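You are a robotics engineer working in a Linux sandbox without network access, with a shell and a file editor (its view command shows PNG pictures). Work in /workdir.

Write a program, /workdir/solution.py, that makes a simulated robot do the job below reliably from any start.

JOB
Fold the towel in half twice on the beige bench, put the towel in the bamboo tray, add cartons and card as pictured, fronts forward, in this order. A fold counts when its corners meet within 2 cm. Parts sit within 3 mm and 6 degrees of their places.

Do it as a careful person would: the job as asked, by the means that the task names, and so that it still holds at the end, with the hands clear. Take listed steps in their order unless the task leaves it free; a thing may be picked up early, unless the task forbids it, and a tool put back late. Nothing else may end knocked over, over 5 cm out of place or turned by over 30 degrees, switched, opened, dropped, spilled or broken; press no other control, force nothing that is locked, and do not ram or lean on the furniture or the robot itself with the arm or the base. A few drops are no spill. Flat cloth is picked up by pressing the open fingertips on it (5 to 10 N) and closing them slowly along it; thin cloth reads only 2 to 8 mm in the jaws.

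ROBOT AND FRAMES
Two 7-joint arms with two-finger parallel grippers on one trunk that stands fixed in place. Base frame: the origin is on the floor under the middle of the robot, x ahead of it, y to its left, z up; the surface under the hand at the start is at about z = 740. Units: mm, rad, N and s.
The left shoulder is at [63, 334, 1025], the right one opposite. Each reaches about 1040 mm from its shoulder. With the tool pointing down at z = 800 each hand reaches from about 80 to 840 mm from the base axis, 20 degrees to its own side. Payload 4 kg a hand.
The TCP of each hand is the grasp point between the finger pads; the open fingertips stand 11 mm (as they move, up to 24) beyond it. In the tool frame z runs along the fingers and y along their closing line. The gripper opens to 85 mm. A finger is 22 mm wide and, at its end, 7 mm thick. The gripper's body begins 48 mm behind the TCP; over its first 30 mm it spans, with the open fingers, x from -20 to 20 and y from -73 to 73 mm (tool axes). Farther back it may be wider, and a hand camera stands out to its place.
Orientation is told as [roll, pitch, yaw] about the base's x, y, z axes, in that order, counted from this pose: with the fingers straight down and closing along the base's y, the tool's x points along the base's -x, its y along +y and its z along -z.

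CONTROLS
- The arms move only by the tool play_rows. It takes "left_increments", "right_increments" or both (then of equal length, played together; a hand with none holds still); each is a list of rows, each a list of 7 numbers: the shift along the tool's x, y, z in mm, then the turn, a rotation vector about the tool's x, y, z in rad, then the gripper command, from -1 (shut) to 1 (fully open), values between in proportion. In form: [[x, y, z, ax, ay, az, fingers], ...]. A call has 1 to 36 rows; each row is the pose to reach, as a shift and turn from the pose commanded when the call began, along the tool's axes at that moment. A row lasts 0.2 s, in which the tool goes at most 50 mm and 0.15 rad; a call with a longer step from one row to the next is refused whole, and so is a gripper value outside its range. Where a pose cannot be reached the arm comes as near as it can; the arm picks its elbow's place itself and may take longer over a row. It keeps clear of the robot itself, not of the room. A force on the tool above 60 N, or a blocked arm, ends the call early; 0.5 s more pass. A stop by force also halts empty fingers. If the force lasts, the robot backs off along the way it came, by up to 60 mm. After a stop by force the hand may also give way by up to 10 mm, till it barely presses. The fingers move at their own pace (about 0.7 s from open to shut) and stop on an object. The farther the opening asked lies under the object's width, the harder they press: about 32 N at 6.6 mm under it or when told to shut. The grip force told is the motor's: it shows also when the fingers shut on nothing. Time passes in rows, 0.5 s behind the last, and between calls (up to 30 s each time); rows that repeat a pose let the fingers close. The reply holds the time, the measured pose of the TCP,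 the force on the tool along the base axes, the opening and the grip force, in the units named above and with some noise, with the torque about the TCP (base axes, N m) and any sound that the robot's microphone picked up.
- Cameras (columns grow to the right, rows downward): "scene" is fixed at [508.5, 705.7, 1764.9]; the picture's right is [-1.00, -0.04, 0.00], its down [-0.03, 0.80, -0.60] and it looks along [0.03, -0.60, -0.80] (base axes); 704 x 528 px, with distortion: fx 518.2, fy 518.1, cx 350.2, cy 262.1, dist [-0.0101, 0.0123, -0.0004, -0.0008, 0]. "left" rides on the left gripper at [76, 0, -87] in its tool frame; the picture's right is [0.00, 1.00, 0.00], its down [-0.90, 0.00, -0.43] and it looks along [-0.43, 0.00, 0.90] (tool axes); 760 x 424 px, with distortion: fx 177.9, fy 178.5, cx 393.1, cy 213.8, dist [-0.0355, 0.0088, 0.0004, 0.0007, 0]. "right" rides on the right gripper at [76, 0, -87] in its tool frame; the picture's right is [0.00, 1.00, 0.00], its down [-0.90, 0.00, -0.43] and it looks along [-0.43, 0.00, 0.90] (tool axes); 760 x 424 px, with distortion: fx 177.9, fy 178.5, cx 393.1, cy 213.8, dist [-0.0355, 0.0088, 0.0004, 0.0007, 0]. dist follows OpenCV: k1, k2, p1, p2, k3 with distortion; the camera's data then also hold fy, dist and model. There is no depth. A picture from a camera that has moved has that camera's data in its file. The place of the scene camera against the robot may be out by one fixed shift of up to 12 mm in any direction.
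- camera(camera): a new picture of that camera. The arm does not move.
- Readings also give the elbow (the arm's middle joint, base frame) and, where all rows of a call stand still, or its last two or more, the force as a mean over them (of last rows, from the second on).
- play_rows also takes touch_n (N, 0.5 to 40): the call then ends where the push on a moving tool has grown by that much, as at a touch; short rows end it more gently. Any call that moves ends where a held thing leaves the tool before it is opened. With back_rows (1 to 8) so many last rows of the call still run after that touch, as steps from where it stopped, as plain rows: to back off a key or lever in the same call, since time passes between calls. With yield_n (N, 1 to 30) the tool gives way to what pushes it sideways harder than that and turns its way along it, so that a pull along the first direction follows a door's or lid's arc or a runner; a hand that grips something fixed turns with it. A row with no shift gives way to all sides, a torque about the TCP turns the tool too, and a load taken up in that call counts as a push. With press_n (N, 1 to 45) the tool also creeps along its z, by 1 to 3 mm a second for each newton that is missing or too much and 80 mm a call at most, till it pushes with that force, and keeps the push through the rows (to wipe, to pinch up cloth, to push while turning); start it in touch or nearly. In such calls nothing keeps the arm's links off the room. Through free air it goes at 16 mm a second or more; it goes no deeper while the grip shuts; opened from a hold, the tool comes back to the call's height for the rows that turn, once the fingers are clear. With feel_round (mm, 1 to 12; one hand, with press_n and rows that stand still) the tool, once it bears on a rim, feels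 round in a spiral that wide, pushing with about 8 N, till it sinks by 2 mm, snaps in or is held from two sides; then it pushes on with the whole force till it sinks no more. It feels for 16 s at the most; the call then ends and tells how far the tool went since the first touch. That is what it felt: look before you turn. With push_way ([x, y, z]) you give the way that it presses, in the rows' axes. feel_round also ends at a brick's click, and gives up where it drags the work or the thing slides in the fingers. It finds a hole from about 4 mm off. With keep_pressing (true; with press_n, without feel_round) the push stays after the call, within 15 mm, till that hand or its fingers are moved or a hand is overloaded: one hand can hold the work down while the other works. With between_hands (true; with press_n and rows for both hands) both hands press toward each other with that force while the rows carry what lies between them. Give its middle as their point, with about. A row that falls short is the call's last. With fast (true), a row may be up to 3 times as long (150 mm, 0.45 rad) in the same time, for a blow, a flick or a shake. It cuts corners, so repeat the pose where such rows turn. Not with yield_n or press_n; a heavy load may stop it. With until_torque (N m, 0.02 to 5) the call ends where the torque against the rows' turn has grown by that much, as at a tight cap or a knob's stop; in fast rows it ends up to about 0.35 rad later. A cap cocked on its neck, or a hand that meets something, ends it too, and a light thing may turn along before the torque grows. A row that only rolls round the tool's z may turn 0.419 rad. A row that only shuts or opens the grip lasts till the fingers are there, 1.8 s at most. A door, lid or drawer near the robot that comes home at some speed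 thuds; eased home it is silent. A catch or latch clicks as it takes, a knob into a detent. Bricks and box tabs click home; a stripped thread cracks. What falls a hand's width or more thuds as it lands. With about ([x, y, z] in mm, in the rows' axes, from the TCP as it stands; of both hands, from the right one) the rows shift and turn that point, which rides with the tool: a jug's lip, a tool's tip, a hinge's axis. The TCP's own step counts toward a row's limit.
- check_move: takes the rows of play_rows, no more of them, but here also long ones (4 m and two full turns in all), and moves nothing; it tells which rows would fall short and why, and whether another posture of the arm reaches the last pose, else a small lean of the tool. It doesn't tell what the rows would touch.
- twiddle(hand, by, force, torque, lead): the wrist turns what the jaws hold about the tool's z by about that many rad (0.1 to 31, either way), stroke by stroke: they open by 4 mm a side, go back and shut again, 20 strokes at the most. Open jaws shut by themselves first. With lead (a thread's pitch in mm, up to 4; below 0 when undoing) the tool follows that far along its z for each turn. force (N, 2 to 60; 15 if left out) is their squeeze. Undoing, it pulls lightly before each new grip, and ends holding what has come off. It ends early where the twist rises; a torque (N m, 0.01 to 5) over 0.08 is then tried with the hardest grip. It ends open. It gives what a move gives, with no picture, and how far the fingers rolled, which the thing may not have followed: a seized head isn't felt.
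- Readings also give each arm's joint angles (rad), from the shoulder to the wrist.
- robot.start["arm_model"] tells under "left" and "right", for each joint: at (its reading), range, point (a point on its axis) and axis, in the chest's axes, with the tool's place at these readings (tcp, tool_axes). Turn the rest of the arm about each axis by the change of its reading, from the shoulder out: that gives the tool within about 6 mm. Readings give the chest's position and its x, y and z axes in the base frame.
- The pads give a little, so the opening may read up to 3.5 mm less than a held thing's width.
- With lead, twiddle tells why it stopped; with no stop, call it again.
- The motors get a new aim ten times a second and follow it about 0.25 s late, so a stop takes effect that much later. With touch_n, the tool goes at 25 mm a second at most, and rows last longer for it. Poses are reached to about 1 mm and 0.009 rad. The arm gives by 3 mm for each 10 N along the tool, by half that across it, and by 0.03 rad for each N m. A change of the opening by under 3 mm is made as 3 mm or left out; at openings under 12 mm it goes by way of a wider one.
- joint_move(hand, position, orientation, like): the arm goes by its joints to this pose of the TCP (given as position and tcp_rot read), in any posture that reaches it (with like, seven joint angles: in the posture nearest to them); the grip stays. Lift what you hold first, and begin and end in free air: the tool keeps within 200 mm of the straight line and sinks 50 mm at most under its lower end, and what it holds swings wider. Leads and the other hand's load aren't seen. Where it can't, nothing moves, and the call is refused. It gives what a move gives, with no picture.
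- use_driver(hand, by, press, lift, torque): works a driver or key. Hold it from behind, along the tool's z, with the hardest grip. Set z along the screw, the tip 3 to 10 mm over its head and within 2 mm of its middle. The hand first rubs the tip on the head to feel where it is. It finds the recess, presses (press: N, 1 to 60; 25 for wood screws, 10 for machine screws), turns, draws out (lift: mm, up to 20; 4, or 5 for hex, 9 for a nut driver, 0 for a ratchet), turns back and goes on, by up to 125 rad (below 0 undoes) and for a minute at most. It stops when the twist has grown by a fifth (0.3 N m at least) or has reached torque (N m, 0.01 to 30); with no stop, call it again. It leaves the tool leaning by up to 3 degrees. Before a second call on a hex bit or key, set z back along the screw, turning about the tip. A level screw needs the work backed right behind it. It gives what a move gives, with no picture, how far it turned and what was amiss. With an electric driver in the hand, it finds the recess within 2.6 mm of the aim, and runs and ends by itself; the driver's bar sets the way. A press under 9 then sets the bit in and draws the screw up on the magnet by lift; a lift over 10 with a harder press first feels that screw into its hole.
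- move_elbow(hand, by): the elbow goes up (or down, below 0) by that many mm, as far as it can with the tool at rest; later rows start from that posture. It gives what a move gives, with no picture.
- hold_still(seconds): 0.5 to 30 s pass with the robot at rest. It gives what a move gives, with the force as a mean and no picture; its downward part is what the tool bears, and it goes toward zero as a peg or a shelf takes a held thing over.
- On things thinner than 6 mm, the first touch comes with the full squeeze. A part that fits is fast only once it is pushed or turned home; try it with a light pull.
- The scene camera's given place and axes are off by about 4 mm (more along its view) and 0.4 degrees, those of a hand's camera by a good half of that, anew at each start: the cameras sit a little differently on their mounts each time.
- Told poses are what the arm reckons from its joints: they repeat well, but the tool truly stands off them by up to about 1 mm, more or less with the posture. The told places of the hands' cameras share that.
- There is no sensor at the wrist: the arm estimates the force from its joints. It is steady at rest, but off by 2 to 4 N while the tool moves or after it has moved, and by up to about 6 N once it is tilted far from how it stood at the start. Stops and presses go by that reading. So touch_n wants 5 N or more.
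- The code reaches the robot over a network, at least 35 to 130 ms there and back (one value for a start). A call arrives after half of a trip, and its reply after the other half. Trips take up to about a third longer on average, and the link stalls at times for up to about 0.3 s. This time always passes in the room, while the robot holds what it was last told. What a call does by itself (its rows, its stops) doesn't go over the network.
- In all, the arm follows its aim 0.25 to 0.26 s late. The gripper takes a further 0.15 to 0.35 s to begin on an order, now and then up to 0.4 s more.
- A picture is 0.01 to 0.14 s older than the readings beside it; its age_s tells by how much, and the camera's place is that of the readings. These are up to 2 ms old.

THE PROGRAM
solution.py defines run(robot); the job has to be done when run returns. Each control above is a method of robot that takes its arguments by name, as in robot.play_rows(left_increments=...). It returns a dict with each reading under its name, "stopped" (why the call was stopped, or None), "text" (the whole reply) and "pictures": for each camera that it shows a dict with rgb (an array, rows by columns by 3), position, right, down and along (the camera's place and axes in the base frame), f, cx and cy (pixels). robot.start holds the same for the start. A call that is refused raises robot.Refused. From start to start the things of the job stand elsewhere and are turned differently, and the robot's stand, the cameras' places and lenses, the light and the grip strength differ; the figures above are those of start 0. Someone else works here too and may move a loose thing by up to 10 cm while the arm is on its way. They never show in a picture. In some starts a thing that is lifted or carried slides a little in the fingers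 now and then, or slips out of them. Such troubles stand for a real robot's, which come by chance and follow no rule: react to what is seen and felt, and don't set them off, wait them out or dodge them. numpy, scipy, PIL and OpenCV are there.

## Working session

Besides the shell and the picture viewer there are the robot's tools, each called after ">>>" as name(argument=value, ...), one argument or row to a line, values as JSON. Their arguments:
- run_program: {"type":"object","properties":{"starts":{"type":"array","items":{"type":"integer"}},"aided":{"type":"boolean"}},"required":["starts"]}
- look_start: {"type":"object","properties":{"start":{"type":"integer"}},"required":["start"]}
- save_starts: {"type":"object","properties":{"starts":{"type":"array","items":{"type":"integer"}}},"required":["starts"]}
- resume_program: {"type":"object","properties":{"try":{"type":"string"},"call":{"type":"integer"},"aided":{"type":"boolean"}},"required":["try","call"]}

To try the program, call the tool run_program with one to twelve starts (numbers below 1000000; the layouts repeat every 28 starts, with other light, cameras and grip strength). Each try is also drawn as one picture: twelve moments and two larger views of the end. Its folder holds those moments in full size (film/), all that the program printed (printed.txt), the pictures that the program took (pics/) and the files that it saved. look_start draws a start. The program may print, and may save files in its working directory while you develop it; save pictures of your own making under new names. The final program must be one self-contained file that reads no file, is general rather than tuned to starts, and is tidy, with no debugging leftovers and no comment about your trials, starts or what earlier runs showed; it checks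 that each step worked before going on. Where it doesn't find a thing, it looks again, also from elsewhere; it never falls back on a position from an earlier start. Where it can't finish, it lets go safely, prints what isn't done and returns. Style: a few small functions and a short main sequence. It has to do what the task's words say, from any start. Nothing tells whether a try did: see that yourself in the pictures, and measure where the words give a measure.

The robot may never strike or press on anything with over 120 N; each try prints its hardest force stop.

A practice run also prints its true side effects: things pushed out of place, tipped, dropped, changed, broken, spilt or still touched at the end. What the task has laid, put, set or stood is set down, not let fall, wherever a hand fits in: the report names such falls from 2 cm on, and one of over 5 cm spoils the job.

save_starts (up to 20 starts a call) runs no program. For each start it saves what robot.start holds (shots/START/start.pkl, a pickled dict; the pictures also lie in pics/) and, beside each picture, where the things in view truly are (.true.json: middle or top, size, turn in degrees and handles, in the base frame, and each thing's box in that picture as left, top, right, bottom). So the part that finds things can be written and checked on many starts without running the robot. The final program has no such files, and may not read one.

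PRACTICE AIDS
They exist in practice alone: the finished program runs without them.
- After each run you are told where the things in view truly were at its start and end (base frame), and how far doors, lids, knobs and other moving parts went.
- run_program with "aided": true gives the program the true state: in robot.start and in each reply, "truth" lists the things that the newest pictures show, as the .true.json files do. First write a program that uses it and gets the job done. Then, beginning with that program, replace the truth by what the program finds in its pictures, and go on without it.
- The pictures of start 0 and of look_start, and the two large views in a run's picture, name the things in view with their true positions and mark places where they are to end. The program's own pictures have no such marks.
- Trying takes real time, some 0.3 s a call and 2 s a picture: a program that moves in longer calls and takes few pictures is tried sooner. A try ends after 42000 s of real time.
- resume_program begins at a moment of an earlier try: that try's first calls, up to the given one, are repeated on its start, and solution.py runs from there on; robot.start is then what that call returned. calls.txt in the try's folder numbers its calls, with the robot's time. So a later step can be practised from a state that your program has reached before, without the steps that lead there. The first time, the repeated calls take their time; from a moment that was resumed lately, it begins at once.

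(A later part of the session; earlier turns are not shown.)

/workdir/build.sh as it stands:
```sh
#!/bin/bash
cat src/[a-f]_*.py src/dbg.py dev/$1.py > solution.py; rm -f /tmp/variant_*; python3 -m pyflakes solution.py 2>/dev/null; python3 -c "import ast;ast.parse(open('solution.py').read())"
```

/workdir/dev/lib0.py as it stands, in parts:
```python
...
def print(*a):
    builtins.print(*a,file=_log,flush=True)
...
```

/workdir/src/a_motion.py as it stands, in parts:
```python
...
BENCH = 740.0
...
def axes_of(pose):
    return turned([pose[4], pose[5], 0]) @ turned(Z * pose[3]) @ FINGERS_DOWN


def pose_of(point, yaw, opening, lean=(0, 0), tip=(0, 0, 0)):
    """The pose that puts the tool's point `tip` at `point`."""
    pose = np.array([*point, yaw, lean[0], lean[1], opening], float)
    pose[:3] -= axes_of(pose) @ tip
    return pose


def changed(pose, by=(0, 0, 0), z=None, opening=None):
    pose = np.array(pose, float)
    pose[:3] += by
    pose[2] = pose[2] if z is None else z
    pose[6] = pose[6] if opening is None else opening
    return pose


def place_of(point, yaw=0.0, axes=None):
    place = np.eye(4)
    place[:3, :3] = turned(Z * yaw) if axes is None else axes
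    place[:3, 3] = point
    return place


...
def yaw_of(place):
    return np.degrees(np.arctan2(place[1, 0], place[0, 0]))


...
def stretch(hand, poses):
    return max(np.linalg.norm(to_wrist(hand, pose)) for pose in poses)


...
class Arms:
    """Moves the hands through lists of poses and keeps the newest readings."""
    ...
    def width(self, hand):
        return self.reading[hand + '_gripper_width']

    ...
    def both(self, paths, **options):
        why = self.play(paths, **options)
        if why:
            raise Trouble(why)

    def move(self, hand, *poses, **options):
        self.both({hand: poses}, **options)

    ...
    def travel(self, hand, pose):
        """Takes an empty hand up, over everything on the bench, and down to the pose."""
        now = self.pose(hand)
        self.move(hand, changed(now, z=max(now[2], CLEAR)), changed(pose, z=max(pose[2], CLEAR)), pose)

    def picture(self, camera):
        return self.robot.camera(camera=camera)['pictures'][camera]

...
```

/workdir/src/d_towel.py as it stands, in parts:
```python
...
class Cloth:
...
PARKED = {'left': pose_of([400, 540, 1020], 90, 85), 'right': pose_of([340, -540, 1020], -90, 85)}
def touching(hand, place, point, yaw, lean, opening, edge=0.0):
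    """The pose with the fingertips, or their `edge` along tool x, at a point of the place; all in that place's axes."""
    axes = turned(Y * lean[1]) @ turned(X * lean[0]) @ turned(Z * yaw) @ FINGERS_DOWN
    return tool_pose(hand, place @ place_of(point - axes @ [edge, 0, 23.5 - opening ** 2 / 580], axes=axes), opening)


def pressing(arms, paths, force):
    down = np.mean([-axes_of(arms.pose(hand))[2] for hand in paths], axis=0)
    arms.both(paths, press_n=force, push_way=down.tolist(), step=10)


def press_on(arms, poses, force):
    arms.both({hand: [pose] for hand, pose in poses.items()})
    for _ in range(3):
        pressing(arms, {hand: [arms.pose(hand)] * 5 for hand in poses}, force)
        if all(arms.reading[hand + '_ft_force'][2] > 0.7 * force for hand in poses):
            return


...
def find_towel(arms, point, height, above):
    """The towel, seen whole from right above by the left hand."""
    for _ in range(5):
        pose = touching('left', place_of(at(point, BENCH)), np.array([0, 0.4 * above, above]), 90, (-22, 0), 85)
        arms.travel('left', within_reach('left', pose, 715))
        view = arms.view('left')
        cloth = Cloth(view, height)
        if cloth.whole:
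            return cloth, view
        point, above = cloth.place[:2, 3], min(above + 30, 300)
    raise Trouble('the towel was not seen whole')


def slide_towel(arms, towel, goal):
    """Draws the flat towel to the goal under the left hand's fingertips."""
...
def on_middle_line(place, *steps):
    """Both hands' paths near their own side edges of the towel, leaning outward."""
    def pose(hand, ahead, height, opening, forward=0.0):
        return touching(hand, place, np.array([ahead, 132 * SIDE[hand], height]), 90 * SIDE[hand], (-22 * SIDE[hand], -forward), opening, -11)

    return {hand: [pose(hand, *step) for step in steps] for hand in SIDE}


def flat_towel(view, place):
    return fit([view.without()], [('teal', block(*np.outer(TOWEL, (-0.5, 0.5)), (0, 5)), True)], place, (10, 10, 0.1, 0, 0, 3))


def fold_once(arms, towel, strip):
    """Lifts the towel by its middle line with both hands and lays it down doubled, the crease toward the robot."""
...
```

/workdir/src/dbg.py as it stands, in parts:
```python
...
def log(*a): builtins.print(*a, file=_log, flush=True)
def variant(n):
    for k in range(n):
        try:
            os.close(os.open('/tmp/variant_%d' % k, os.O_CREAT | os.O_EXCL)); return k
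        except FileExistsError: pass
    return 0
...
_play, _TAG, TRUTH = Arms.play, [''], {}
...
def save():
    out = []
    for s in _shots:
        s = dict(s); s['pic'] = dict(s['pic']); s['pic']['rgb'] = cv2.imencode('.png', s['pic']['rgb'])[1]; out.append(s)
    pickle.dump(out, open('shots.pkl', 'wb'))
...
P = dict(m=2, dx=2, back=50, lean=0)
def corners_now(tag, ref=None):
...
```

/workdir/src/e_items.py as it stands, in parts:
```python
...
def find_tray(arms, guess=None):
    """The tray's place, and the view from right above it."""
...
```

```bash
cd /workdir && cat src/b_vision.py src/c_things.py
```

```text
# ---------------------------------------------------------------- pictures
# A shape is a list of (shade, points, closed): a convex body or an open chain of edges, inside
# which the named shade is stronger than outside.

def block(xs, ys, zs):
    return np.array([[x, y, z] for x in xs for y in ys for z in zs], float)


SHADES = {
    'dark': lambda r, g, b: -(r + g + b) / 3,
    'teal': lambda r, g, b: g - r,
    'blue': lambda r, g, b: b - r,
    'pink': lambda r, g, b: 1.5 * (r + b - 2 * g),
    'yellow': lambda r, g, b: 200 * (g - b) / (g + b + 30),
    'bamboo': lambda r, g, b: 250 * (r - b) / (r + b + 30),
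}
# Colours by log(red / green), log(blue / green) and the brightest channel.
COLOURS = {
    'teal': lambda r, b, top: (r < -0.27) & (b < 0.02 - 0.2 * r) & (b > -0.15) & (top > 25),
    'blue': lambda r, b, top: (r < -0.15) & (b > 0.04 - 0.25 * r) & (b > 0.13) & (top > 30),
    'pink': lambda r, b, top: (r + b > 0.075) & (r > -0.04) & (b > -0.05) & (b < 0.24) & (top > 55),
    'yellow': lambda r, b, top: (b < -0.5 - 1.2 * np.maximum(r, 0)) & (r > -0.15) & (top > 50),
    'bamboo': lambda r, b, top: (r > 0.03) & (b < -0.24) & (r < 0.5) & (top > 40),
    'red': lambda r, b, top: (r > 0.55) & (b < 0.3) & (top > 50),
}


class View:
    """A picture freed of distortion, with the place of its camera."""

    def __init__(self, picture, pose=None, mount=None, width=85.0):
        self.lens = np.array([[picture['f'], 0, picture['cx']], [0, picture['fy'], picture['cy']], [0, 0, 1]])
        rgb = cv2.GaussianBlur(np.asarray(picture['rgb'], np.float32), (0, 0), 0.7)
        self.rgb = sample(rgb, cv2.initUndistortRectifyMap(self.lens, np.array(picture['dist'], float), None, self.lens,
                                                           rgb.shape[1::-1], cv2.CV_32FC2)[0])
        self.axes = np.array([picture['right'], picture['down'], picture['along']], float)
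        self.eye = np.array(picture['position'], float) if mount is None else carried(tool_place(pose), mount)
        finger = np.vstack([block((-12, 12), (width / 2 - 1, width / 2 + 10), (22 - width ** 2 / 600, -10)),
                            block((-20, 20), (width / 4, width / 2 + 45), (-48,))])
        bodies = [finger, finger * [1, -1, 1], block((-20, 20), (-73, 73), (-48, -78))]
        self.gripper = [] if pose is None else [carried(tool_place(pose), body) for body in bodies]

    def without(self, *bodies):
        """The view with the gripper and the given convex bodies blanked out."""
        view = copy.copy(self)
        view.rgb = self.rgb.copy()
        for body in (*self.gripper, *bodies):
            outline = cv2.convexHull(np.clip(self.pixels(body), -3000, 3000).round().astype(np.int32))
            cv2.fillConvexPoly(view.rgb, outline, (np.nan,) * 3)
        return view

    def pixels(self, points):
        seen = (points - self.eye) @ self.axes.T @ self.lens.T
        return seen[..., :2] / np.maximum(seen[..., 2:], 1.0)

    def point(self, pixel, z):
        ray = self.axes.T @ np.linalg.solve(self.lens, [*pixel, 1.0])
        return self.eye + ray * (z - self.eye[2]) / min(ray[2], -1e-6)

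    def shade(self, name):
        return SHADES[name](*cv2.split(self.rgb))

    def colour(self, name):
        r, g, b = cv2.split(self.rgb + 1)
        return COLOURS[name](np.log(r / g), np.log(b / g), np.maximum(np.maximum(r, g), b)) + 0 * g

    def flat(self, image, points):
        """The image's values at a grid of points; NaN outside the picture."""
        return sample(image, self.pixels(points))


def sample(image, pixels):
    return cv2.remap(image, pixels.astype(np.float32), None, cv2.INTER_LINEAR, borderValue=(np.nan,) * 3)


def grid(place, xs, ys):
    return carried(place, np.stack(np.broadcast_arrays(xs[:, None], ys[None, :], 0.0), -1))


def edge_marks(view, part, place, reach):
    """Points on a part's outline, its normals in the picture, and the nearest matching edges there."""
    shade, points, closed = part
    pixels = view.pixels(carried(place, points))
    order = list(cv2.convexHull(pixels.astype(np.float32), returnPoints=False).ravel()) if closed else list(range(len(points)))
    marks, normals = [], []
    for a, b in zip(order, order[1:] + order[:closed]):
        count = int(np.clip(np.linalg.norm(pixels[b] - pixels[a]) / 3, 8, 24))
        normal = (pixels[b] - pixels[a])[::-1] * [1, -1]
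        normal *= np.sign(normal @ (pixels[a] - pixels.mean(axis=0))) / (np.linalg.norm(normal) + 1e-9)
        marks += list(np.linspace(points[a], points[b], 2 * count + 1)[1::2])
        normals += [normal] * count
    marks, normals = np.array(marks), np.array(normals)
    start = view.pixels(carried(place, marks))
    steps = np.arange(-reach - 1.5, reach + 1.6, 0.5)
    profile = np.nan_to_num(sample(view.shade(shade), start[:, None] + steps[:, None] * normals[:, None]), nan=1e4)
    drop = profile[:, :-4] - profile[:, 4:]
    peaks = drop[:, 1:-1] * (drop[:, 1:-1] >= np.maximum(drop[:, :-2], drop[:, 2:]))
    best = 1 + np.argmax(peaks * (1 - 0.4 * np.abs(steps[3:-3]) / reach), axis=1)
    before, peak, after = (drop[np.arange(len(best)), best + k] for k in (-1, 0, 1))
    visible = profile.max(axis=1) < 1e4
    found = visible & (peaks.max(axis=1) > 6)
    offset = steps[2:-2][best] + 0.25 * found * (before - after) / np.minimum(before - 2 * peak + after, -1e-6)
    return marks, normals, start + offset[:, None] * normals, found * np.sqrt(np.clip(peak / 20, 0, 1)), visible


def fit(views, shape, place, play, reaches=(7, 4, 2.5, 2)):
    """Moves a shape onto its edges, with the given play (mm and degrees, in its own axes).

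    Returns the place and the share of the visible outline that lies on an edge."""
    def moved(change):
        return place @ place_of(change[:3], axes=turned(change[3:]))

    def misses(change):
        return np.concatenate([((view.pixels(carried(moved(change), marks)) - aims) * normals).sum(axis=1)
                               for view, (marks, normals, aims, _, _) in matches])

    change, play = np.zeros(6), np.maximum(play, 1e-3)
    for reach in reaches:
        matches = [(view, edge_marks(view, part, moved(change), reach)) for view in views for part in shape]
        strength, visible = (np.concatenate([match[k] for _, match in matches]) for k in (3, 4))
        for _ in range(5):
            miss = np.where(strength > 0, misses(change), 0)
            slopes = np.stack([misses(change + step) - misses(change - step) for step in np.eye(6) * 0.05], 1) * 10
            weight = strength / (1 + (4 * miss / reach) ** 2)
            change -= np.linalg.solve(slopes.T @ (weight[:, None] * slopes) + np.diag(1 / play ** 2),
                                      slopes.T @ (weight * miss) + change / play ** 2)
    return moved(change), np.mean((strength > 0) & (np.abs(misses(change)) < 1.2)) / max(np.mean(visible), 0.3)


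PAD = np.array([[-11.6, 43.3, -23], [-11.6, 42.6, 8], [10.4, 42.6, 8], [10.4, 49.6, 8], [10.4, 49.6, 1]])
FINGERS = [('dark', PAD * [1, side, 1], False) for side in (1, -1)]


def camera_mount(hand, picture, pose):
    """{hand: where its camera sits in the tool frame}, from where it sees the open fingers; empty if it doesn't."""
    view = View(picture)
    tool, share = fit([view], FINGERS, tool_place(pose), (2, 2, 2, 0, 0, 0))
    return {hand: tool[:3, :3].T @ (view.eye - tool[:3, 3])} if share > 0.7 else {}


# ---------------------------------------------------------------- finding the tray, the cartons and the card
# The tray's origin is under the middle of the towel's compartment, x toward the pockets. An item's
# origin is the middle of its foot, x along its width, and its front faces -y.

TRAY = [('bamboo', block((-104.4, 170), (-105.2, 105.6), (0, 29)), True),
        ('bamboo', np.array([[-108, -49.7, 24.6], [-127.4, -49.7, 24.6], [-127.4, 49.7, 24.6], [-108, 49.7, 24.6]]), False),
        ('dark', block((113, 160.8), (-74, -25.9), (29.8,)), True),
        ('dark', block((115, 158.8), (7.2, 76.6), (29.8,)), True),
        ('dark', block((-120.2, -115.3), (-36.4, 36.4), (24.6,)), True)]
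TRAY_FLOOR = 5.0


class Item:
    """`sunk`: how deep it sits in its seat, `hold`: how far under its top it is gripped,
    `rest`: the height of its foot and how much of it is hidden where it is found."""

    def __init__(self, name, colour, size, seat, sunk, hold, rest=(0, 0)):
        self.name, self.colour, self.size = name, colour, np.array(size, float)
        self.sunk, self.hold, self.rest = sunk, hold, rest
        self.seat = place_of([*seat, TRAY_FLOOR], -90)
        self.radius = np.hypot(*size[:2]) / 2

    def shape(self, hidden=0):
        width, depth, height = self.size
        return [(self.colour, block((-width / 2, width / 2), (-depth / 2, depth / 2), (hidden, height)), True)]


WASH = Item('blue carton', 'blue', (44, 44, 135), (137, -50), sunk=25, hold=17)
CREAM = Item('pink carton', 'pink', (66, 40, 90), (137, 42), sunk=25, hold=6)
CARD = Item('price card', 'yellow', (70, 3, 62), (-117.7, 0), sunk=20, hold=10, rest=(5, 17))


def tray_guesses(view):
    """The likeliest places of the tray: a rim of wood with none around it."""
    xs, ys, across = np.arange(150, 950, 4.0), np.arange(-650, 350, 4.0), np.arange(-220, 221, 4.0)
    wood = np.nan_to_num(view.flat(view.colour('bamboo'), grid(place_of(Z * (BENCH + 25)), xs, ys)))
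    tries = []
    for yaw in range(-32, 33, 4):
        x, y, _ = grid(place_of([0, 0, 0], -yaw), across, across).transpose(2, 0, 1)
        beyond = np.maximum(np.abs(x - 32) - 138, np.abs(y) - 106)
        rim, around = (beyond < 0) & ((beyond > -20) | (x > 100)), (beyond > 4) & (beyond < 24)
        score = cv2.filter2D(wood, -1, (rim / rim.sum() - around / around.sum()).astype(np.float32), borderType=cv2.BORDER_CONSTANT)
        row, column = np.unravel_index(np.argmax(score), score.shape)
        tries.append((score[row, column], place_of([xs[row], ys[column], BENCH], yaw)))
    return [place for _, place in sorted(tries, key=lambda each: -each[0])[:4]]


def tray_in(view, guess=None):
    """The tray's place in the view, or None."""
    def fitted(place):
        return fit([view], TRAY, place, (10, 10, 0.5, 0, 0, 4), (9, 6, 4, 2.5, 2))

    fits = [] if guess is None else [fitted(guess)]
    if not fits or fits[0][1] < 0.7:
        fits += [fitted(fitted(place)[0]) for place in tray_guesses(view)]
    place, share = max(fits, key=lambda each: each[1])
    return place if share > 0.5 else None


def centroid(outline):
    moments = cv2.moments(outline)
    return np.array([moments['m10'], moments['m01']]) / max(moments['m00'], 1e-9)


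def sightings(view, item):
    """Where the view shows the item's colour in the item's outline, as (overlap, place), best first."""
    mask = cv2.morphologyEx(np.nan_to_num(view.colour(item.colour)), cv2.MORPH_CLOSE, np.ones((3, 3)))
    corners = item.shape(item.rest[1])[0][1]
    foot, middle = BENCH + item.rest[0], BENCH + item.rest[0] + corners[:, 2].mean()
    found = []
    for contour in cv2.findContours(mask.astype(np.uint8), cv2.RETR_EXTERNAL, cv2.CHAIN_APPROX_SIMPLE)[0]:
        blob = cv2.convexHull(contour).astype(np.float32)
        aim = view.point(centroid(blob), middle)
        if cv2.contourArea(contour) < 25 or not 200 < aim[0] < 1000 or abs(aim[1]) > 750:
            continue
        tries = []
        for yaw in range(0, 180, 10):
            place = place_of(at(aim, foot), yaw)
            for _ in range(3):
                outline = cv2.convexHull(view.pixels(carried(place, corners)).astype(np.float32))
                place[:3, 3] += aim - view.point(centroid(outline), middle)
            common = cv2.intersectConvexConvex(outline, blob)[0]
            tries.append((common / (cv2.contourArea(outline) + cv2.contourArea(blob) - common), place))
        found.append(max(tries, key=lambda each: each[0]))
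    return sorted(found, key=lambda each: -each[0])


def standing(views, item, place):
    return fit(views, item.shape(item.rest[1]), place, (8, 8, 0.3, 0, 0, 8))


# Print on the cartons' tops, as (weight, half width, nearest y, farthest y): the pink carton's dark
# date line, and the blue carton's white name and the dark thumb notch at its front edge.
TOP_PRINT = {CREAM: [(-2, 17, -9, -4), (1, 17, -13, -11), (1, 17, -2, 0)],
             WASH: [(2, 11, -1.5, 1.5), (-1, 11, 4, 7), (-1, 11, -7, -4),
                    (-2.5, 2.5, -16.7, -15.7), (1.25, 2.5, -14, -13), (1.25, 2.5, -19.7, -18.7),
                    (2.5, 14, -16.7, -15.7), (-1.25, 14, -14, -13), (-1.25, 14, -19.7, -18.7)]}


def front_scores(view, item, place, turns):
    """For each turn of the place, how much the view speaks for the item's front facing its -y."""
    scores = []
    for turn in turns:
        frame = place @ place_of(Z * item.size[2], turn)
        if item is CARD:
            facing = frame[:3, 1] @ (view.eye - frame[:3, 3]) / np.linalg.norm(view.eye - frame[:3, 3])
            face = grid(frame @ place_of(-Z * 24, axes=turned(X * 90)), np.arange(-25, 26), np.arange(-16, 17))
            red, green, _ = cv2.split(view.flat(view.rgb, face) + 10)
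            printed = np.std(np.log(red / green))
            scores.append(-np.sign(facing) * np.clip(printed - 0.06, -0.06, 0.06) * (abs(facing) > 0.4))
        else:
            bright = np.log(view.rgb.max(axis=2) + 5)
            scores.append(max(sum(weight * np.mean(view.flat(bright, grid(frame, np.linspace(-half, half, 15), np.linspace(near, far, 4) + slack)))
                                  for weight, half, near, far in TOP_PRINT[item]) for slack in (-0.8, 0, 0.8)))
    return np.nan_to_num(scores)
```

```bash
cd /workdir && cat src/e_items.py dev/f2.py; cat logs.sh ms.py t_c.py dv.py; ls runs runs/019* | head -50; nproc
```

```text
# ---------------------------------------------------------------- the cartons and the card

CARRY = 790.0
LOOKOUTS = [(480, -330, 1040), (600, -400, 980), (400, -420, 980), (600, -220, 980), (400, -130, 1020)]


def lookout(arms, point, yaw=-90.0, back=0.0):
    """The right hand's view with the tool at the point, or that far behind it as seen from the camera."""
    pose = tool_pose('right', place_of(point + back * heading(yaw), axes=axes_of(pose_of(point, yaw, 85))), 85)
    arms.travel('right', within_reach('right', pose, 715))
    return arms.view('right')


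def find_tray(arms, guess=None):
    """The tray's place, and the view from right above it."""
    lookouts = [np.array(spot, float) for spot in LOOKOUTS]
    for _ in range(8):
        view = lookout(arms, lookouts[0] if guess is None else carried(guess, [20, -60, 230]))
        tray = tray_in(view.without(), guess)
        if tray is not None and guess is not None and np.linalg.norm(tray[:3, 3] - guess[:3, 3]) < 40:
            return tray, view
        lookouts, guess = lookouts[1:] + lookouts[:1], tray
    raise Trouble('the tray was not found')


def examine(arms, item, place):
    """Looks closely at an item; returns its place, turned so that its front is its -y, or None."""
    turns = (0, 90, 180, 270) if item is WASH else (0, 180)
    facing = nearest_turn(yaw_of(place) + 90, -90, 180) if item is CARD else -90
    scores = np.zeros(len(turns))
    for yaw in (facing, facing - 180, facing):
        view = lookout(arms, at(place[:3, 3], 940 if item is WASH else CLEAR), yaw, -75 if item is CARD else 50)
        overlap, seen = next(iter(sightings(view, item)), (0, None))
        if overlap < 0.5:
            return None
        seen = standing([view], item, seen)[0]
        seen = place_of(seen[:3, 3], nearest_turn(yaw_of(seen), yaw_of(place), turns[1]))
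        scores = scores * (np.linalg.norm(seen[:3, 3] - place[:3, 3]) < 8) + front_scores(view, item, seen, turns)
        place = seen
        if np.diff(np.sort(scores))[-1] > 0.07:
            return place @ place_of([0, 0, 0], turns[np.argmax(scores)])
    return None


def find_item(arms, item, view):
    """The item's place, from what the view and, if need be, further views suggest."""
    for spot in LOOKOUTS:
        for overlap, guess in sightings(view, item)[:2]:
            place = examine(arms, item, guess) if overlap > 0.35 else None
            if place is not None:
                return place
        view = lookout(arms, np.array(spot, float))
    raise Trouble('the %s was not found standing' % item.name)


def holding(item, place, grasp, opening, rise=0.0):
    """The right hand's pose with the item at the place, raised by so much; `grasp` is the item's place in the tool."""
    return changed(tool_pose('right', place @ np.linalg.inv(grasp), opening), by=Z * rise)


def choose_grasp(item, places):
    """From above by front and back, leaning only as much as the arm's reach asks."""
    def grasp(lean):
        return np.linalg.inv(place_of(Z * (item.size[2] - item.hold), axes=turned(Y * lean) @ FINGERS_DOWN))

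    def cost(lean):
        return max(stretch('right', [holding(item, place, grasp(lean), 0, 35) for place in places]), 720) + abs(lean) / 20

    return grasp(min(range(-15, 16, 5), key=cost))


def pick(arms, item, place, grasp):
    """Grips the item gently; returns its place in the tool."""
    depth = item.size[1]
    arms.travel('right', holding(item, place, grasp, 85, item.hold + 30))
    view = arms.view('right')
    seen, share = fit([view], item.shape(item.rest[1]), place, (0.5 if item is CARD else 3, 3, 0.3, 0, 0, 2))
    if share < 0.45 or np.linalg.norm(seen[:3, 3] - place[:3, 3]) > 5:
        raise Trouble('the %s is no longer where it was' % item.name)
    arms.move('right', holding(item, seen, grasp, depth + 20, item.hold + 30))
    if arms.feel('right', holding(item, seen, grasp, depth + 20)):
        raise Trouble('the fingers met something at the %s' % item.name)
    arms.grip('right', max(depth - 4, 0))
    if abs(arms.width('right') - depth) > min(depth / 2, 2.5):
        raise Trouble('the %s is not between the fingers' % item.name)
    held = np.linalg.inv(tool_place(arms.pose('right'))) @ seen
    return place_of([held[0, 3], 0, held[2, 3]], axes=grasp[:3, :3])


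def way_round(start, goal, obstacles):
    """The corner of the shortest way with one corner that keeps off the (point, radius) obstacles, or None."""
    def free(a, b):
        line = np.linspace(a, b, 30)
        return all(np.linalg.norm(line - point, axis=1).min() >= min(radius, np.linalg.norm(start - point) - 1)
                   for point, radius in obstacles)

    corners = [np.array([x, y]) for x in np.arange(max(start[0], goal[0]), min(start[0], goal[0]) - 250, -20)
               for y in np.linspace(start[1], goal[1], 9)]
    corners.sort(key=lambda corner: np.linalg.norm(corner - start) + np.linalg.norm(corner - goal))
    return next((corner for corner in corners if free(start, corner) and free(corner, goal)), None)


def carry(arms, item, grasp, goal, others):
    """Lifts the held item and takes it to above the goal, round the other items or else over them."""
    now = arms.pose('right')
    start = (tool_place(now) @ grasp)[:3, 3]
    corner = way_round(start[:2], goal[:2, 3], [(place[:2, 3], item.radius + other.radius + 12) for other, place in others])
    foot = CARRY if corner is not None else max(place[2, 3] + other.size[2] for other, place in others) + 12
    lifted, over = changed(now, by=Z * (foot - start[2])), holding(item, goal, grasp, now[6], foot - goal[2, 3])
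    arms.move('right', lifted, step=15)
    middle = (lifted + over) / 2
    middle[:2] = middle[:2] if corner is None else corner
    arms.move('right', middle, over, step=25)


def aim(arms, item, grasp, tray, nudge):
    """Holds the item just over its seat, by what the camera sees of both; returns grasp and tray as seen."""
    for _ in range(4):
        over = holding(item, tray @ place_of(nudge) @ item.seat, grasp, arms.opening['right'], item.sunk + 7)
        arms.move('right', over, step=15)
        view, tool = arms.view('right'), tool_place(arms.pose('right'))
        seen, share = fit([view], item.shape(), tool @ grasp, (4, 0.7, 4, 0.2, 1.5, 0.3))
        if share < 0.4:
            raise Trouble('the %s is not seen in the fingers' % item.name)
        grasp = np.linalg.inv(tool) @ seen
        tray = tray_in(view.without(carried(seen, item.shape()[0][1])), tray)
        if tray is None:
            raise Trouble('the tray is no longer where it was')
        if np.linalg.norm((np.linalg.inv(tray @ place_of(nudge) @ item.seat) @ seen)[:2, 3]) < 0.6:
            break
    return grasp, tray


def insert(arms, item, grasp, tray):
    """Lowers the held item till it stands on the floor of its seat; returns the tray's place."""
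    for nudge in ((0, 0), (0, 0), (1, 0), (-1, 0), (0, 1.5), (0, -1.5), (1.5, 1.5), (-1.5, -1.5)):
        nudge = np.array([*nudge, 0.0])
        grasp, tray = aim(arms, item, grasp, tray, nudge)
        arms.feel('right', holding(item, tray @ place_of(nudge) @ item.seat, grasp, arms.opening['right'], -6))
        if (tool_place(arms.pose('right')) @ grasp)[2, 3] < BENCH + TRAY_FLOOR + 6:
            return tray
        arms.move('right', changed(arms.pose('right'), by=Z * 8))
    raise Trouble('the %s does not go into its seat' % item.name)


def let_go(arms, item):
    arms.grip('right', item.size[1] + 20)
    arms.move('right', changed(arms.pose('right'), by=Z * (item.hold + 35)), step=20)


def is_seated(view, item, tray):
    seat = tray @ item.seat
    seen, share = fit([view], item.shape(item.sunk), seat, (4, 4, 2, 0, 0, 4))
    return share > 0.5 and np.linalg.norm(seen[:3, 3] - seat[:3, 3]) < 4


def add_item(arms, item, tray):
    """Stands one item in its seat; returns the tray's place."""
    why = None
    for attempt in range(6):
        tray, view = find_tray(arms, tray)
        if attempt and is_seated(view, item, tray):
            return tray
        place = find_item(arms, item, view)
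        others = [(other, tray @ other.seat if ITEMS.index(other) < ITEMS.index(item) else find_rough(view, other))
                  for other in ITEMS if other is not item]
        others = [(other, where) for other, where in others if where is not None]
        grasp = choose_grasp(item, [place, tray @ item.seat])
        try:
            grasp = pick(arms, item, place, grasp)
            carry(arms, item, grasp, tray @ item.seat, others)
            tray = insert(arms, item, grasp, tray)
        except Trouble as trouble:
            why = trouble
            note('trouble', trouble)
            if arms.opening['right'] < item.size[1] and arms.width('right') > item.size[1] - min(item.size[1] / 2, 2.5):
                carry(arms, item, grasp, place, others)
                arms.feel('right', holding(item, place, grasp, arms.opening['right'], -4))
        let_go(arms, item)
    raise Trouble(why)


def find_rough(view, item):
    overlap, place = next(iter(sightings(view, item)), (0, None))
    return place if overlap > 0.3 else None


ITEMS = [WASH, CREAM, CARD]

traced('find_tray','examine','front_scores','pick','aim','insert','is_seated','way_round','camera_mount','add_item')
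def run(robot):
    log('variant', variant(12)); a = Arms(robot)
    try:
        a.both({'left': [PARKED['left']], 'right': [pose_of(LOOKOUTS[0], -90, 85)]})
        tray = None
        for item in ITEMS: tray = add_item(a, item, tray)
    except Trouble as t: print('NOT DONE', t)
    finally: save()
#!/bin/bash
# logs of the last run_program call; optional grep pattern
n=${2:-$(ls -d runs/* | tail -1 | sed 's/runs\/\([0-9]*\)_.*/\1/')}
for d in $(grep -H '^variant' runs/${n}_*/log.txt | sort -t' ' -k2n | cut -d: -f1); do echo "== $d"; grep -E "${1:-.}" $d; done
import sys
from mont import *
from vis import *
# ms.py runno starts cams tags scale [x0 y0 x1 y1 [cols]]   (tag '#3' = index)
n=int(sys.argv[1]); cam=sys.argv[3]; tags=sys.argv[4].split(','); sc=float(sys.argv[5]); crop=(slice(None),slice(None))
if len(sys.argv)>9: x0,y0,x1,y1=map(int,sys.argv[6:10]); crop=(slice(y0,y1),slice(x0,x1))
ims=[];lab=[]
for s in sys.argv[2].split(','):
    S=load(n,s)
    for t in tags:
        k=[S[int(t[1:])]] if t[0]=='#' else [x for x in S if t in x['tag'] and x['cam'] in cam.split(',')]
        ims.append(k[-1]['pic']['rgb'][crop][...,::-1] if k else np.zeros((10,10,3),np.uint8)); lab.append(s+' '+t)
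mont(ims,int(sys.argv[10]) if len(sys.argv)>10 else len(tags),'v/m.png',sc,lab)
exec(open('dv.py').read())
import sys,glob,re
run=int(sys.argv[1]); ims=[];lab=[]
ds=sorted(glob.glob('runs/%03d_*/log.txt'%run),key=lambda f:int(re.search(r'variant (\d+)',open(f).read()).group(1)))
for f in ds:
    s=int(re.search(r'start(\d+)',f).group(1)); S=load(run,s); views(S)
    i=[i for i,x in enumerate(S) if x['tag']=='pinch3']
    ks=[[x for x in (S[:i[0]] if i else S) if x['cam']=='left'][-1],S[-1]]
    if not any(x['tag']=='arc3' for x in S): continue
    for x in ks:
        v=x['v']; c=Cloth(v,15)
        pts=grid(place_of(at(c.place[:3,3],760)),np.arange(120,-120,-.8),np.arange(120,-120,-.8))
        im=np.nan_to_num(v.flat(v.rgb,pts))[...,::-1]
        ims.append(np.clip(im*1.15,0,255).astype('u1')); lab.append('%d'%s)
mont(ims,6,'v/m.png',1,lab)
import glob as _g
exec(''.join(open(f).read() for f in sorted(_g.glob('src/[a-f]_*.py'))))
from vis import load, th
from mont import mont
np.set_printoptions(precision=2,suppress=True,linewidth=200)
def views(S):
    M={}
    for x in S:
        h=x['cam']
        if h=='scene': x['v']=View(x['pic']); continue
        if h not in M and x['width'][h]>84: M.update(camera_mount(h,x['pic'],x['pose'][h]))
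        x['v']=View(x['pic'],x['pose'][h],M.get(h),x['width'][h])
    return M
def note(*a): pass
def draw(v,shape,pl,crop=None,sc=3,reach=2.5):
    uv=np.vstack([v.pixels(carried(pl,p[1])) for p in shape])
    x0,y0=np.maximum(uv.min(0)-12,0).astype(int); x1,y1=(uv.max(0)+12).astype(int)
    if crop: x0,y0,x1,y1=crop
    im=cv2.resize(np.nan_to_num(v.rgb[y0:y1,x0:x1,::-1]).astype('u1'),None,fx=sc,fy=sc,interpolation=cv2.INTER_CUBIC).copy()
    for part in shape:
        m,n,aim,st,_=edge_marks(v,part,pl,reach); uv=v.pixels(carried(pl,m))
        for q,w,k in zip(uv,aim,st):
            cv2.circle(im,tuple(((q-[x0,y0]+.5)*sc).astype(int)),1,(0,0,255),-1)
            if k>0: cv2.circle(im,tuple(((w-[x0,y0]+.5)*sc).astype(int)),1,(0,255,0),-1)
    return im
runs:
003_start13
004_start13
005_start18
006_start18
007_start18
008_start102
008_start18
008_start46
008_start74
009_start102
009_start130
009_start158
009_start18
009_start186
009_start214
009_start46
009_start74
010_start102
010_start130
010_start158
010_start18
010_start46
010_start74
011_start102
011_start130
011_start158
011_start18
011_start186
011_start214
011_start242
011_start270
011_start298
011_start326
011_start46
011_start74
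012_start102
012_start130
012_start158
012_start18
012_start186
012_start214
012_start242
012_start270
012_start298
012_start326
012_start46
012_start74
013_start102
013_start130
2
```

```bash
cd /workdir && grep -l -i "scoop" dev/*.py; wc -l dev/*.py; cat dev/e9.py dev/e10.py | cut -c1-260
```

```text
  136 dev/d_towel_v1.py
  122 dev/d_towel_v2.py
   25 dev/e1.py
   46 dev/e10.py
   33 dev/e2.py
   43 dev/e3.py
   46 dev/e4.py
   37 dev/e5.py
   34 dev/e6.py
   64 dev/e7.py
   51 dev/e8.py
   52 dev/e9.py
   32 dev/f1.py
   10 dev/f2.py
   27 dev/g1.py
   34 dev/g2.py
   28 dev/g3.py
  184 dev/lib0.py
 1004 total
def run(robot):
    t00=time.time()
    b = Bot(robot); S = robot.start; V=variant(12)
    print('variant',V,time.ctime())
    tray=np.array(thing(S,'bamboo tray','top')['top'])
    m,k=[(2,-2.5),(2,-2),(1,-3)][V%3]
    fold1(b,m,k,goal=tray+X*10+Y*325)
    NL,NR,FR,FL,c,u,v,yaw=strip(b)
    h='left'
    b.play({'right':b.line('right',[330,-520,1000],ori(-90,0),85)})
    e1=(NL+FL)/2; e0=(NR+FR)/2; L=np.linalg.norm(e1-e0); s=v
    W,F=40,8
    off,T1,hh,al,be,inn,zr=[(0,1.3,0,55,45,12,785),(0,1.3,0,55,45,22,790),(0,1.0,0,55,45,12,785),(0,1.3,15,55,45,12,800),
                       (8,1.3,0,55,45,12,785),(8,1.3,0,55,45,22,790),(8,1.3,15,55,55,12,805),(8,1.3,0,55,45,32,795),
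                       (-8,1.3,0,55,45,12,785),(-8,1.3,0,55,45,22,790),(-8,1.3,15,55,55,12,805),(-8,1.3,0,55,45,32,795)][V]
    swing(b,h,e0,90,270+yaw)
    R0=ori(yaw+270); e0=e0+u*off; e1=e1+u*(off+2)
    def tcp(pc,R): return pc-R@[-11,0,23.5]
    pc=at(e0+s*inn,746); R=turn(u,al,R0)
    grab(b,h,pc,R,W,F,(-11,0,23.5))
    Lp=L-2*inn-20
    def arc(t):
        R=turn(u,al-(al+be)*min(1,t/T1),R0)
        return tcp(at(pc+s*Lp/2*(1-np.cos(t)),748+(Lp/2+hh)*np.sin(t)),R),R,0
    R=turn(u,-be,R0); end=tcp(at(e1-s*(inn+15+22),zr),R)
    path=[arc(t) for t in list(np.linspace(0.08,T1,16))+list(np.linspace(T1,2.5,10)[1:])]
    b.play({h:path+b.line(h,end,R,step=15,frm=path[-1])}); b.pic('scene','lay2'); b.pic('left','lay2')
    b.play({h:b.line(h,g=50,n=1)})
    b.go(h,b.cmd[h][0]+[0,0,100]+s*50,step=30)
    gap(b,'end2')
    NL,NR,FR,FL,c,u,v,yaw=frame(b.last)
    b.go(h,at(c+v*40,890),ori(yaw+270),85); b.pic('left','end2')
    b.go(h,[400,560,1000],ori(270))
    h='right'
    d=(-u-v)/2**.5; D=(-X-Y)/2**.5
    q,W,zc,mode=[(55,70,830,1),(55,70,850,1),(45,60,830,1),(65,80,835,1),(50,70,830,2),(55,70,830,0),(25,60,840,3),(45,50,830,1),(55,70,825,1),(45,60,830,2),(55,70,880,1),(40,55,825,2)][V]
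    if mode<2:
        pc=at(c+d*(110-q),762); R=ori(yaw-135); goal=tray+D*(110-q); RE=ori(-135)
    else:
        pc=at(c-v*(77-q),762); R=RE=ori(-180 if mode==2 else -90); goal=tray-Y*(77-q); R=turn(Z,yaw,R)
    b.go(h,at(pc,900),ori(-120)); grab(b,h,pc,R,W,10); z=b.cmd[h][0][2]; gap(b,'pinch3')
    if mode==0: pts=[(at(pc,800),R),(at(tray+X*30+Y*160,zc),ori(-120)),(at(tray+X*30+Y*100,zc),ori(-125)),(at(goal-D*30,zc),RE)]
    if mode==1: pts=[(at(pc,800),R),(at(tray+X*-10+Y*160,zc),ori(-100)),(at(tray+X*0+Y*90,zc),ori(-95)),(at(tray+X*0+Y*20,zc),ori(-110)),(at(goal-D*30,zc),RE)]
    if mode>=2: pts=[(at(pc,800),R),(at(tray+Y*170,zc),RE),(at(goal+Y*40,zc),RE)]
    P=via(b,h,pts+[(at(goal,z+8),RE)],15); n=len(P)
    b.play({h:P[:n*2//3]}); b.pic('scene','mid')
    b.play({h:P[n*2//3:]}); b.show('in',[h]); gap(b,'in')
    b.play({h:b.line(h,n=4)},press_n=4); b.play({h:[(*b.cmd[h],g) for g in (30,45,W)]},press_n=4)
    b.go(h,at(b.cmd[h][0],900),step=30)
    gap(b,'end3'); T=thing(b.last,'bamboo tray'); print('tray moved',np.array(T['centre'])-tray-[21,0,10])
    b.go(h,at(tray+Y*40,895),ori(-90),85); b.pic('right','end3')
    b.save(); print(time.time()-t00)
def run(robot):
    t00=time.time()
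    b = Bot(robot); S = robot.start; V=variant(12)
    print('variant',V,time.ctime())
    tray=np.array(thing(S,'bamboo tray','top')['top'])
    m,k=[(2,-3),(0,-3.5),(1,-4),(2,0)][V%4]
    fold1(b,m,k,goal=tray+X*-60+Y*325)
    NL,NR,FR,FL,c,u,v,yaw=strip(b)
    h='left'
    b.play({'right':b.line('right',[330,-520,1000],ori(-90,0),85)})
    e1=(NL+FL)/2; e0=(NR+FR)/2; L=np.linalg.norm(e1-e0); s=v
    if V<6:
        inn,W,F,al,be=[(12,42,10,42,52),(8,42,10,42,52),(15,42,10,42,52),(12,48,10,42,52),(8,48,10,42,52),(10,44,14,35,55)][V]
        T1,zr=1.4,795
        swing(b,h,e0,90,270+yaw)
        R0=ori(yaw+270); tip=np.array([-11,0,23.5]); back=inn+15+25
        pc=at(e0+s*inn,746); R=turn(u,al,R0)
        grab(b,h,pc,R,W,F,tip)
    else:
        a,W,al,al1=[(32,40,10,10),(22,30,15,-5),(53,45,0,0),(38,50,20,20),(15,30,20,0),(30,45,35,35)][V-6]
        be,T1,zr,F=65,1.6,790,8; inn=a-W/2; back=40
        swing(b,h,e0,90,180+yaw)
        R0=ori(yaw+180); tip=np.array([0,0,22.]); pc=at(e0+s*inn,746+W/2*np.sin(np.radians(al))); R=turn(u,al,R0)
        b.go(h,at(pc,860)-R@tip,R,W); b.go(h,pc+Z*8-R@tip,R); pw=[float(a) for a in R.T@[0,0,-1]]
        b.play({h:b.line(h,n=7)},press_n=F,push_way=pw); b.show('press',[h]); b.pic('left','p0')
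        gs=np.linspace(W,14,3)[1:].tolist()+[0]
        for i,g in enumerate(gs):
            p,Rn=b.cmd[h]; t=p+Rn@tip; Rn=turn(u,al+(al1-al)*(i+1)/3,R0)
            b.play({h:[(t-Rn@tip,Rn,b.g[h]),(t-Rn@tip,Rn,g)]+[(t-Rn@tip,Rn,g)]*(g==0)},press_n=F,push_way=[float(a) for a in b.cmd[h][1].T@[0,0,-1]])
        b.show('close',[h]); al=al1; b.pic('left','p1')
        NL,NR,FR,FL,c,_,_,_=strip(b); e1=(NL+FL)/2
    def tcp(pc,R): return pc-R@tip
    Lp=L-24-20
    def arc(t):
        R=turn(u,al-(al+be)*min(1,t/T1),R0)
        return tcp(at(pc+s*Lp/2*(1-np.cos(t)),748+(Lp/2)*np.sin(t)),R),R,0
    R=turn(u,-be,R0); end=tcp(at(e1-s*back+u*2,zr),R)
    path=[arc(t) for t in list(np.linspace(0.08,T1,16))+list(np.linspace(T1,2.5,10)[1:])]
    b.play({h:path[:5]}); b.pic('left','p2'); b.show('lift',[h])
    b.play({h:path[5:]+b.line(h,end,R,step=15,frm=path[-1])}); b.pic('scene','lay2'); b.pic('left','lay2')
    b.play({h:b.line(h,g=50 if V<6 else 25,n=1)})
    b.play({h:via(b,h,[(b.cmd[h][0]+Z*15+s*35,R),(b.cmd[h][0]+Z*100+s*60,R)],20)})
    gap(b,'end2')
    NL,NR,FR,FL,c,u,v,yaw=frame(b.last)
    b.go(h,at(c+v*40,890),ori(270),85); b.pic('left','end2')
    b.save(); print(time.time()-t00)
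```

View /workdir/start0/pics/000_scene.png

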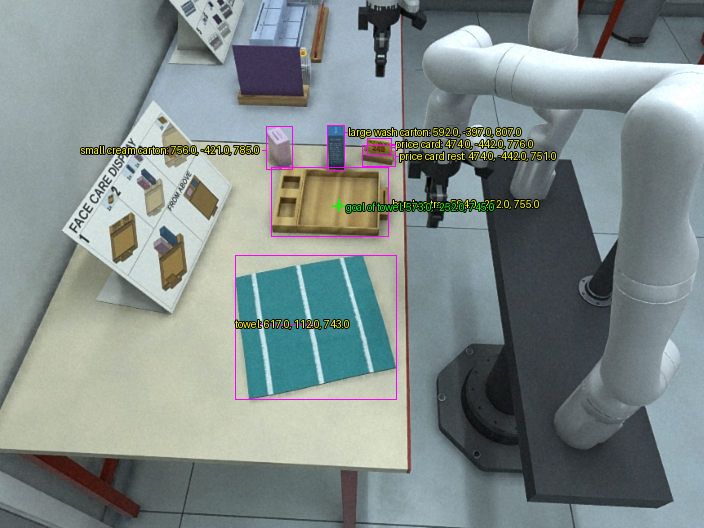

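```bash
cd /workdir && sed -i 's/np.array(\[0, 0.4 \* above, above\])/np.array([0, 0.55 * above, above])/' src/d_towel.py && cat > dev/g4.py <<'EOF'
def show(c): log('cloth', c.place[:2,3], '%.1f'%yaw_of(c.place), c.size, '%.2f'%c.fill, c.whole); return c
def first_fold(a):
    a.move('left',PARKED['left'])
    tray,_ = find_tray(a)
    home=tray[:2,3]+[40,350]; spot=tray[:2,3]+[70,370]
    for _ in range(3):
        c,v=find_towel(a,spot,5,260); show(c)
        towel,share=flat_towel(v,c.place); log('towel',towel[:2,3],'%.1f %.2f'%(yaw_of(towel),share),TRUTH['towel']['centre'])
        far=max(stretch(h,p) for h,p in on_middle_line(towel,(0,9,32),(0,184,0)).items())
        if far<720: break
        log('# slide',far,home); slide_towel(a,towel,home); spot=home
    xs=np.clip(tray[0,3]-60,415,560); y0=max(tray[1,3]+146,16,554-np.sqrt(705**2-(xs+30-63)**2)); strip=place_of([xs,y0+157,BENCH])
    fold_once(a,towel,strip)
    a.both({'right':[pose_of([xs-120,y0-380,935],-90,85,(35,0))],'left':[changed(a.pose('left'))]})
    return tray,strip
def scoop_trial(a,strip,length,par,k):
    inset,W,al,al1,F=par
    def on_strip(along,height,lean,opening=0):
        return touching('left',strip,np.array([0,along-length/2,height]),180,(lean,0),opening)
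    mid=inset-W/2*np.cos(np.radians(al))
    a.travel('left',on_strip(mid,110,al,W))
    press_on(a,{'left':on_strip(mid,12+W/2*np.sin(np.radians(al)),al,W)},F); z0=a.pose('left')[2]
    ops=[*np.linspace(W,14,3)[1:],0]
    for i,g in enumerate(ops):
        now=a.pose('left'); tip=now[:3]+axes_of(now)@[0,0,22.]
        p=pose_of(tip,now[3],now[6],(now[4]+(al1-al)/3,now[5]),(0,0,22.))
        pressing(a,{'left':[p,changed(p,opening=g)]+[changed(p,opening=g)]*(g==0)},F)
    w0=a.width('left'); now=a.pose('left'); h0=(now[:3]+axes_of(now)@[0,0,23.5])[2]-740
    r=length/2-22
    arc=[on_strip(mid+r*(1-np.cos(t)),6+r*np.sin(t),al1-50*t) for t in np.linspace(0.08,0.7,8)]
    a.move('left',*arc,step=15); a.picture('left','lift%d'%k); a.picture('right','liftr%d'%k)
    O=np.array(TRUTH['towel']['own_corners'],float); now=a.pose('left'); tip=now[:3]+axes_of(now)@[0,0,23.5]
    log('SCOOP',par,'h0 %.1f w %.1f>%.1f'%(h0,w0,a.width('left')),'O1',(O[1]-tip).astype(int).tolist(),'O2',(O[2]-tip).astype(int).tolist())
    a.move('left',*arc[-2::-1],on_strip(mid-6,10,25),step=15)
    a.move('left',on_strip(mid-6,14,25,26),on_strip(mid-6,14,25,26),on_strip(mid-40,30,25,26),on_strip(mid-40,100,0,26),step=15)
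PARS=[(15,30,20,0,8),(20,30,20,0,8),(18,24,20,0,8),(14,22,25,25,8),(20,40,15,15,8),(25,40,15,0,8),(22,30,10,10,8),(15,30,12,12,8),
      (15,30,20,20,8),(20,30,20,20,14),(25,30,25,25,8),(20,24,30,30,8),(15,30,35,35,8),(10,24,38,38,8),(10,30,20,20,8),(18,30,38,10,8)]
def run(robot):
    V=variant(12); log('variant', V); a = Arms(robot); P.clear()
    P['m']=3; P['sk']=12
    try:
        tray,strip=first_fold(a)
        for k in range(4):
            c,_=find_towel(a,strip[:2,3],8,170); show(c); corners_now('fold1')
            scoop_trial(a,c.place,c.size[1]-4,PARS[(V*4+(k+V//4)%4)%16],k)
    except Trouble as t: print('NOT DONE', t); log('! NOT DONE',t)
    finally: save()
EOF
./build.sh g4
```

```text
(no output)
```

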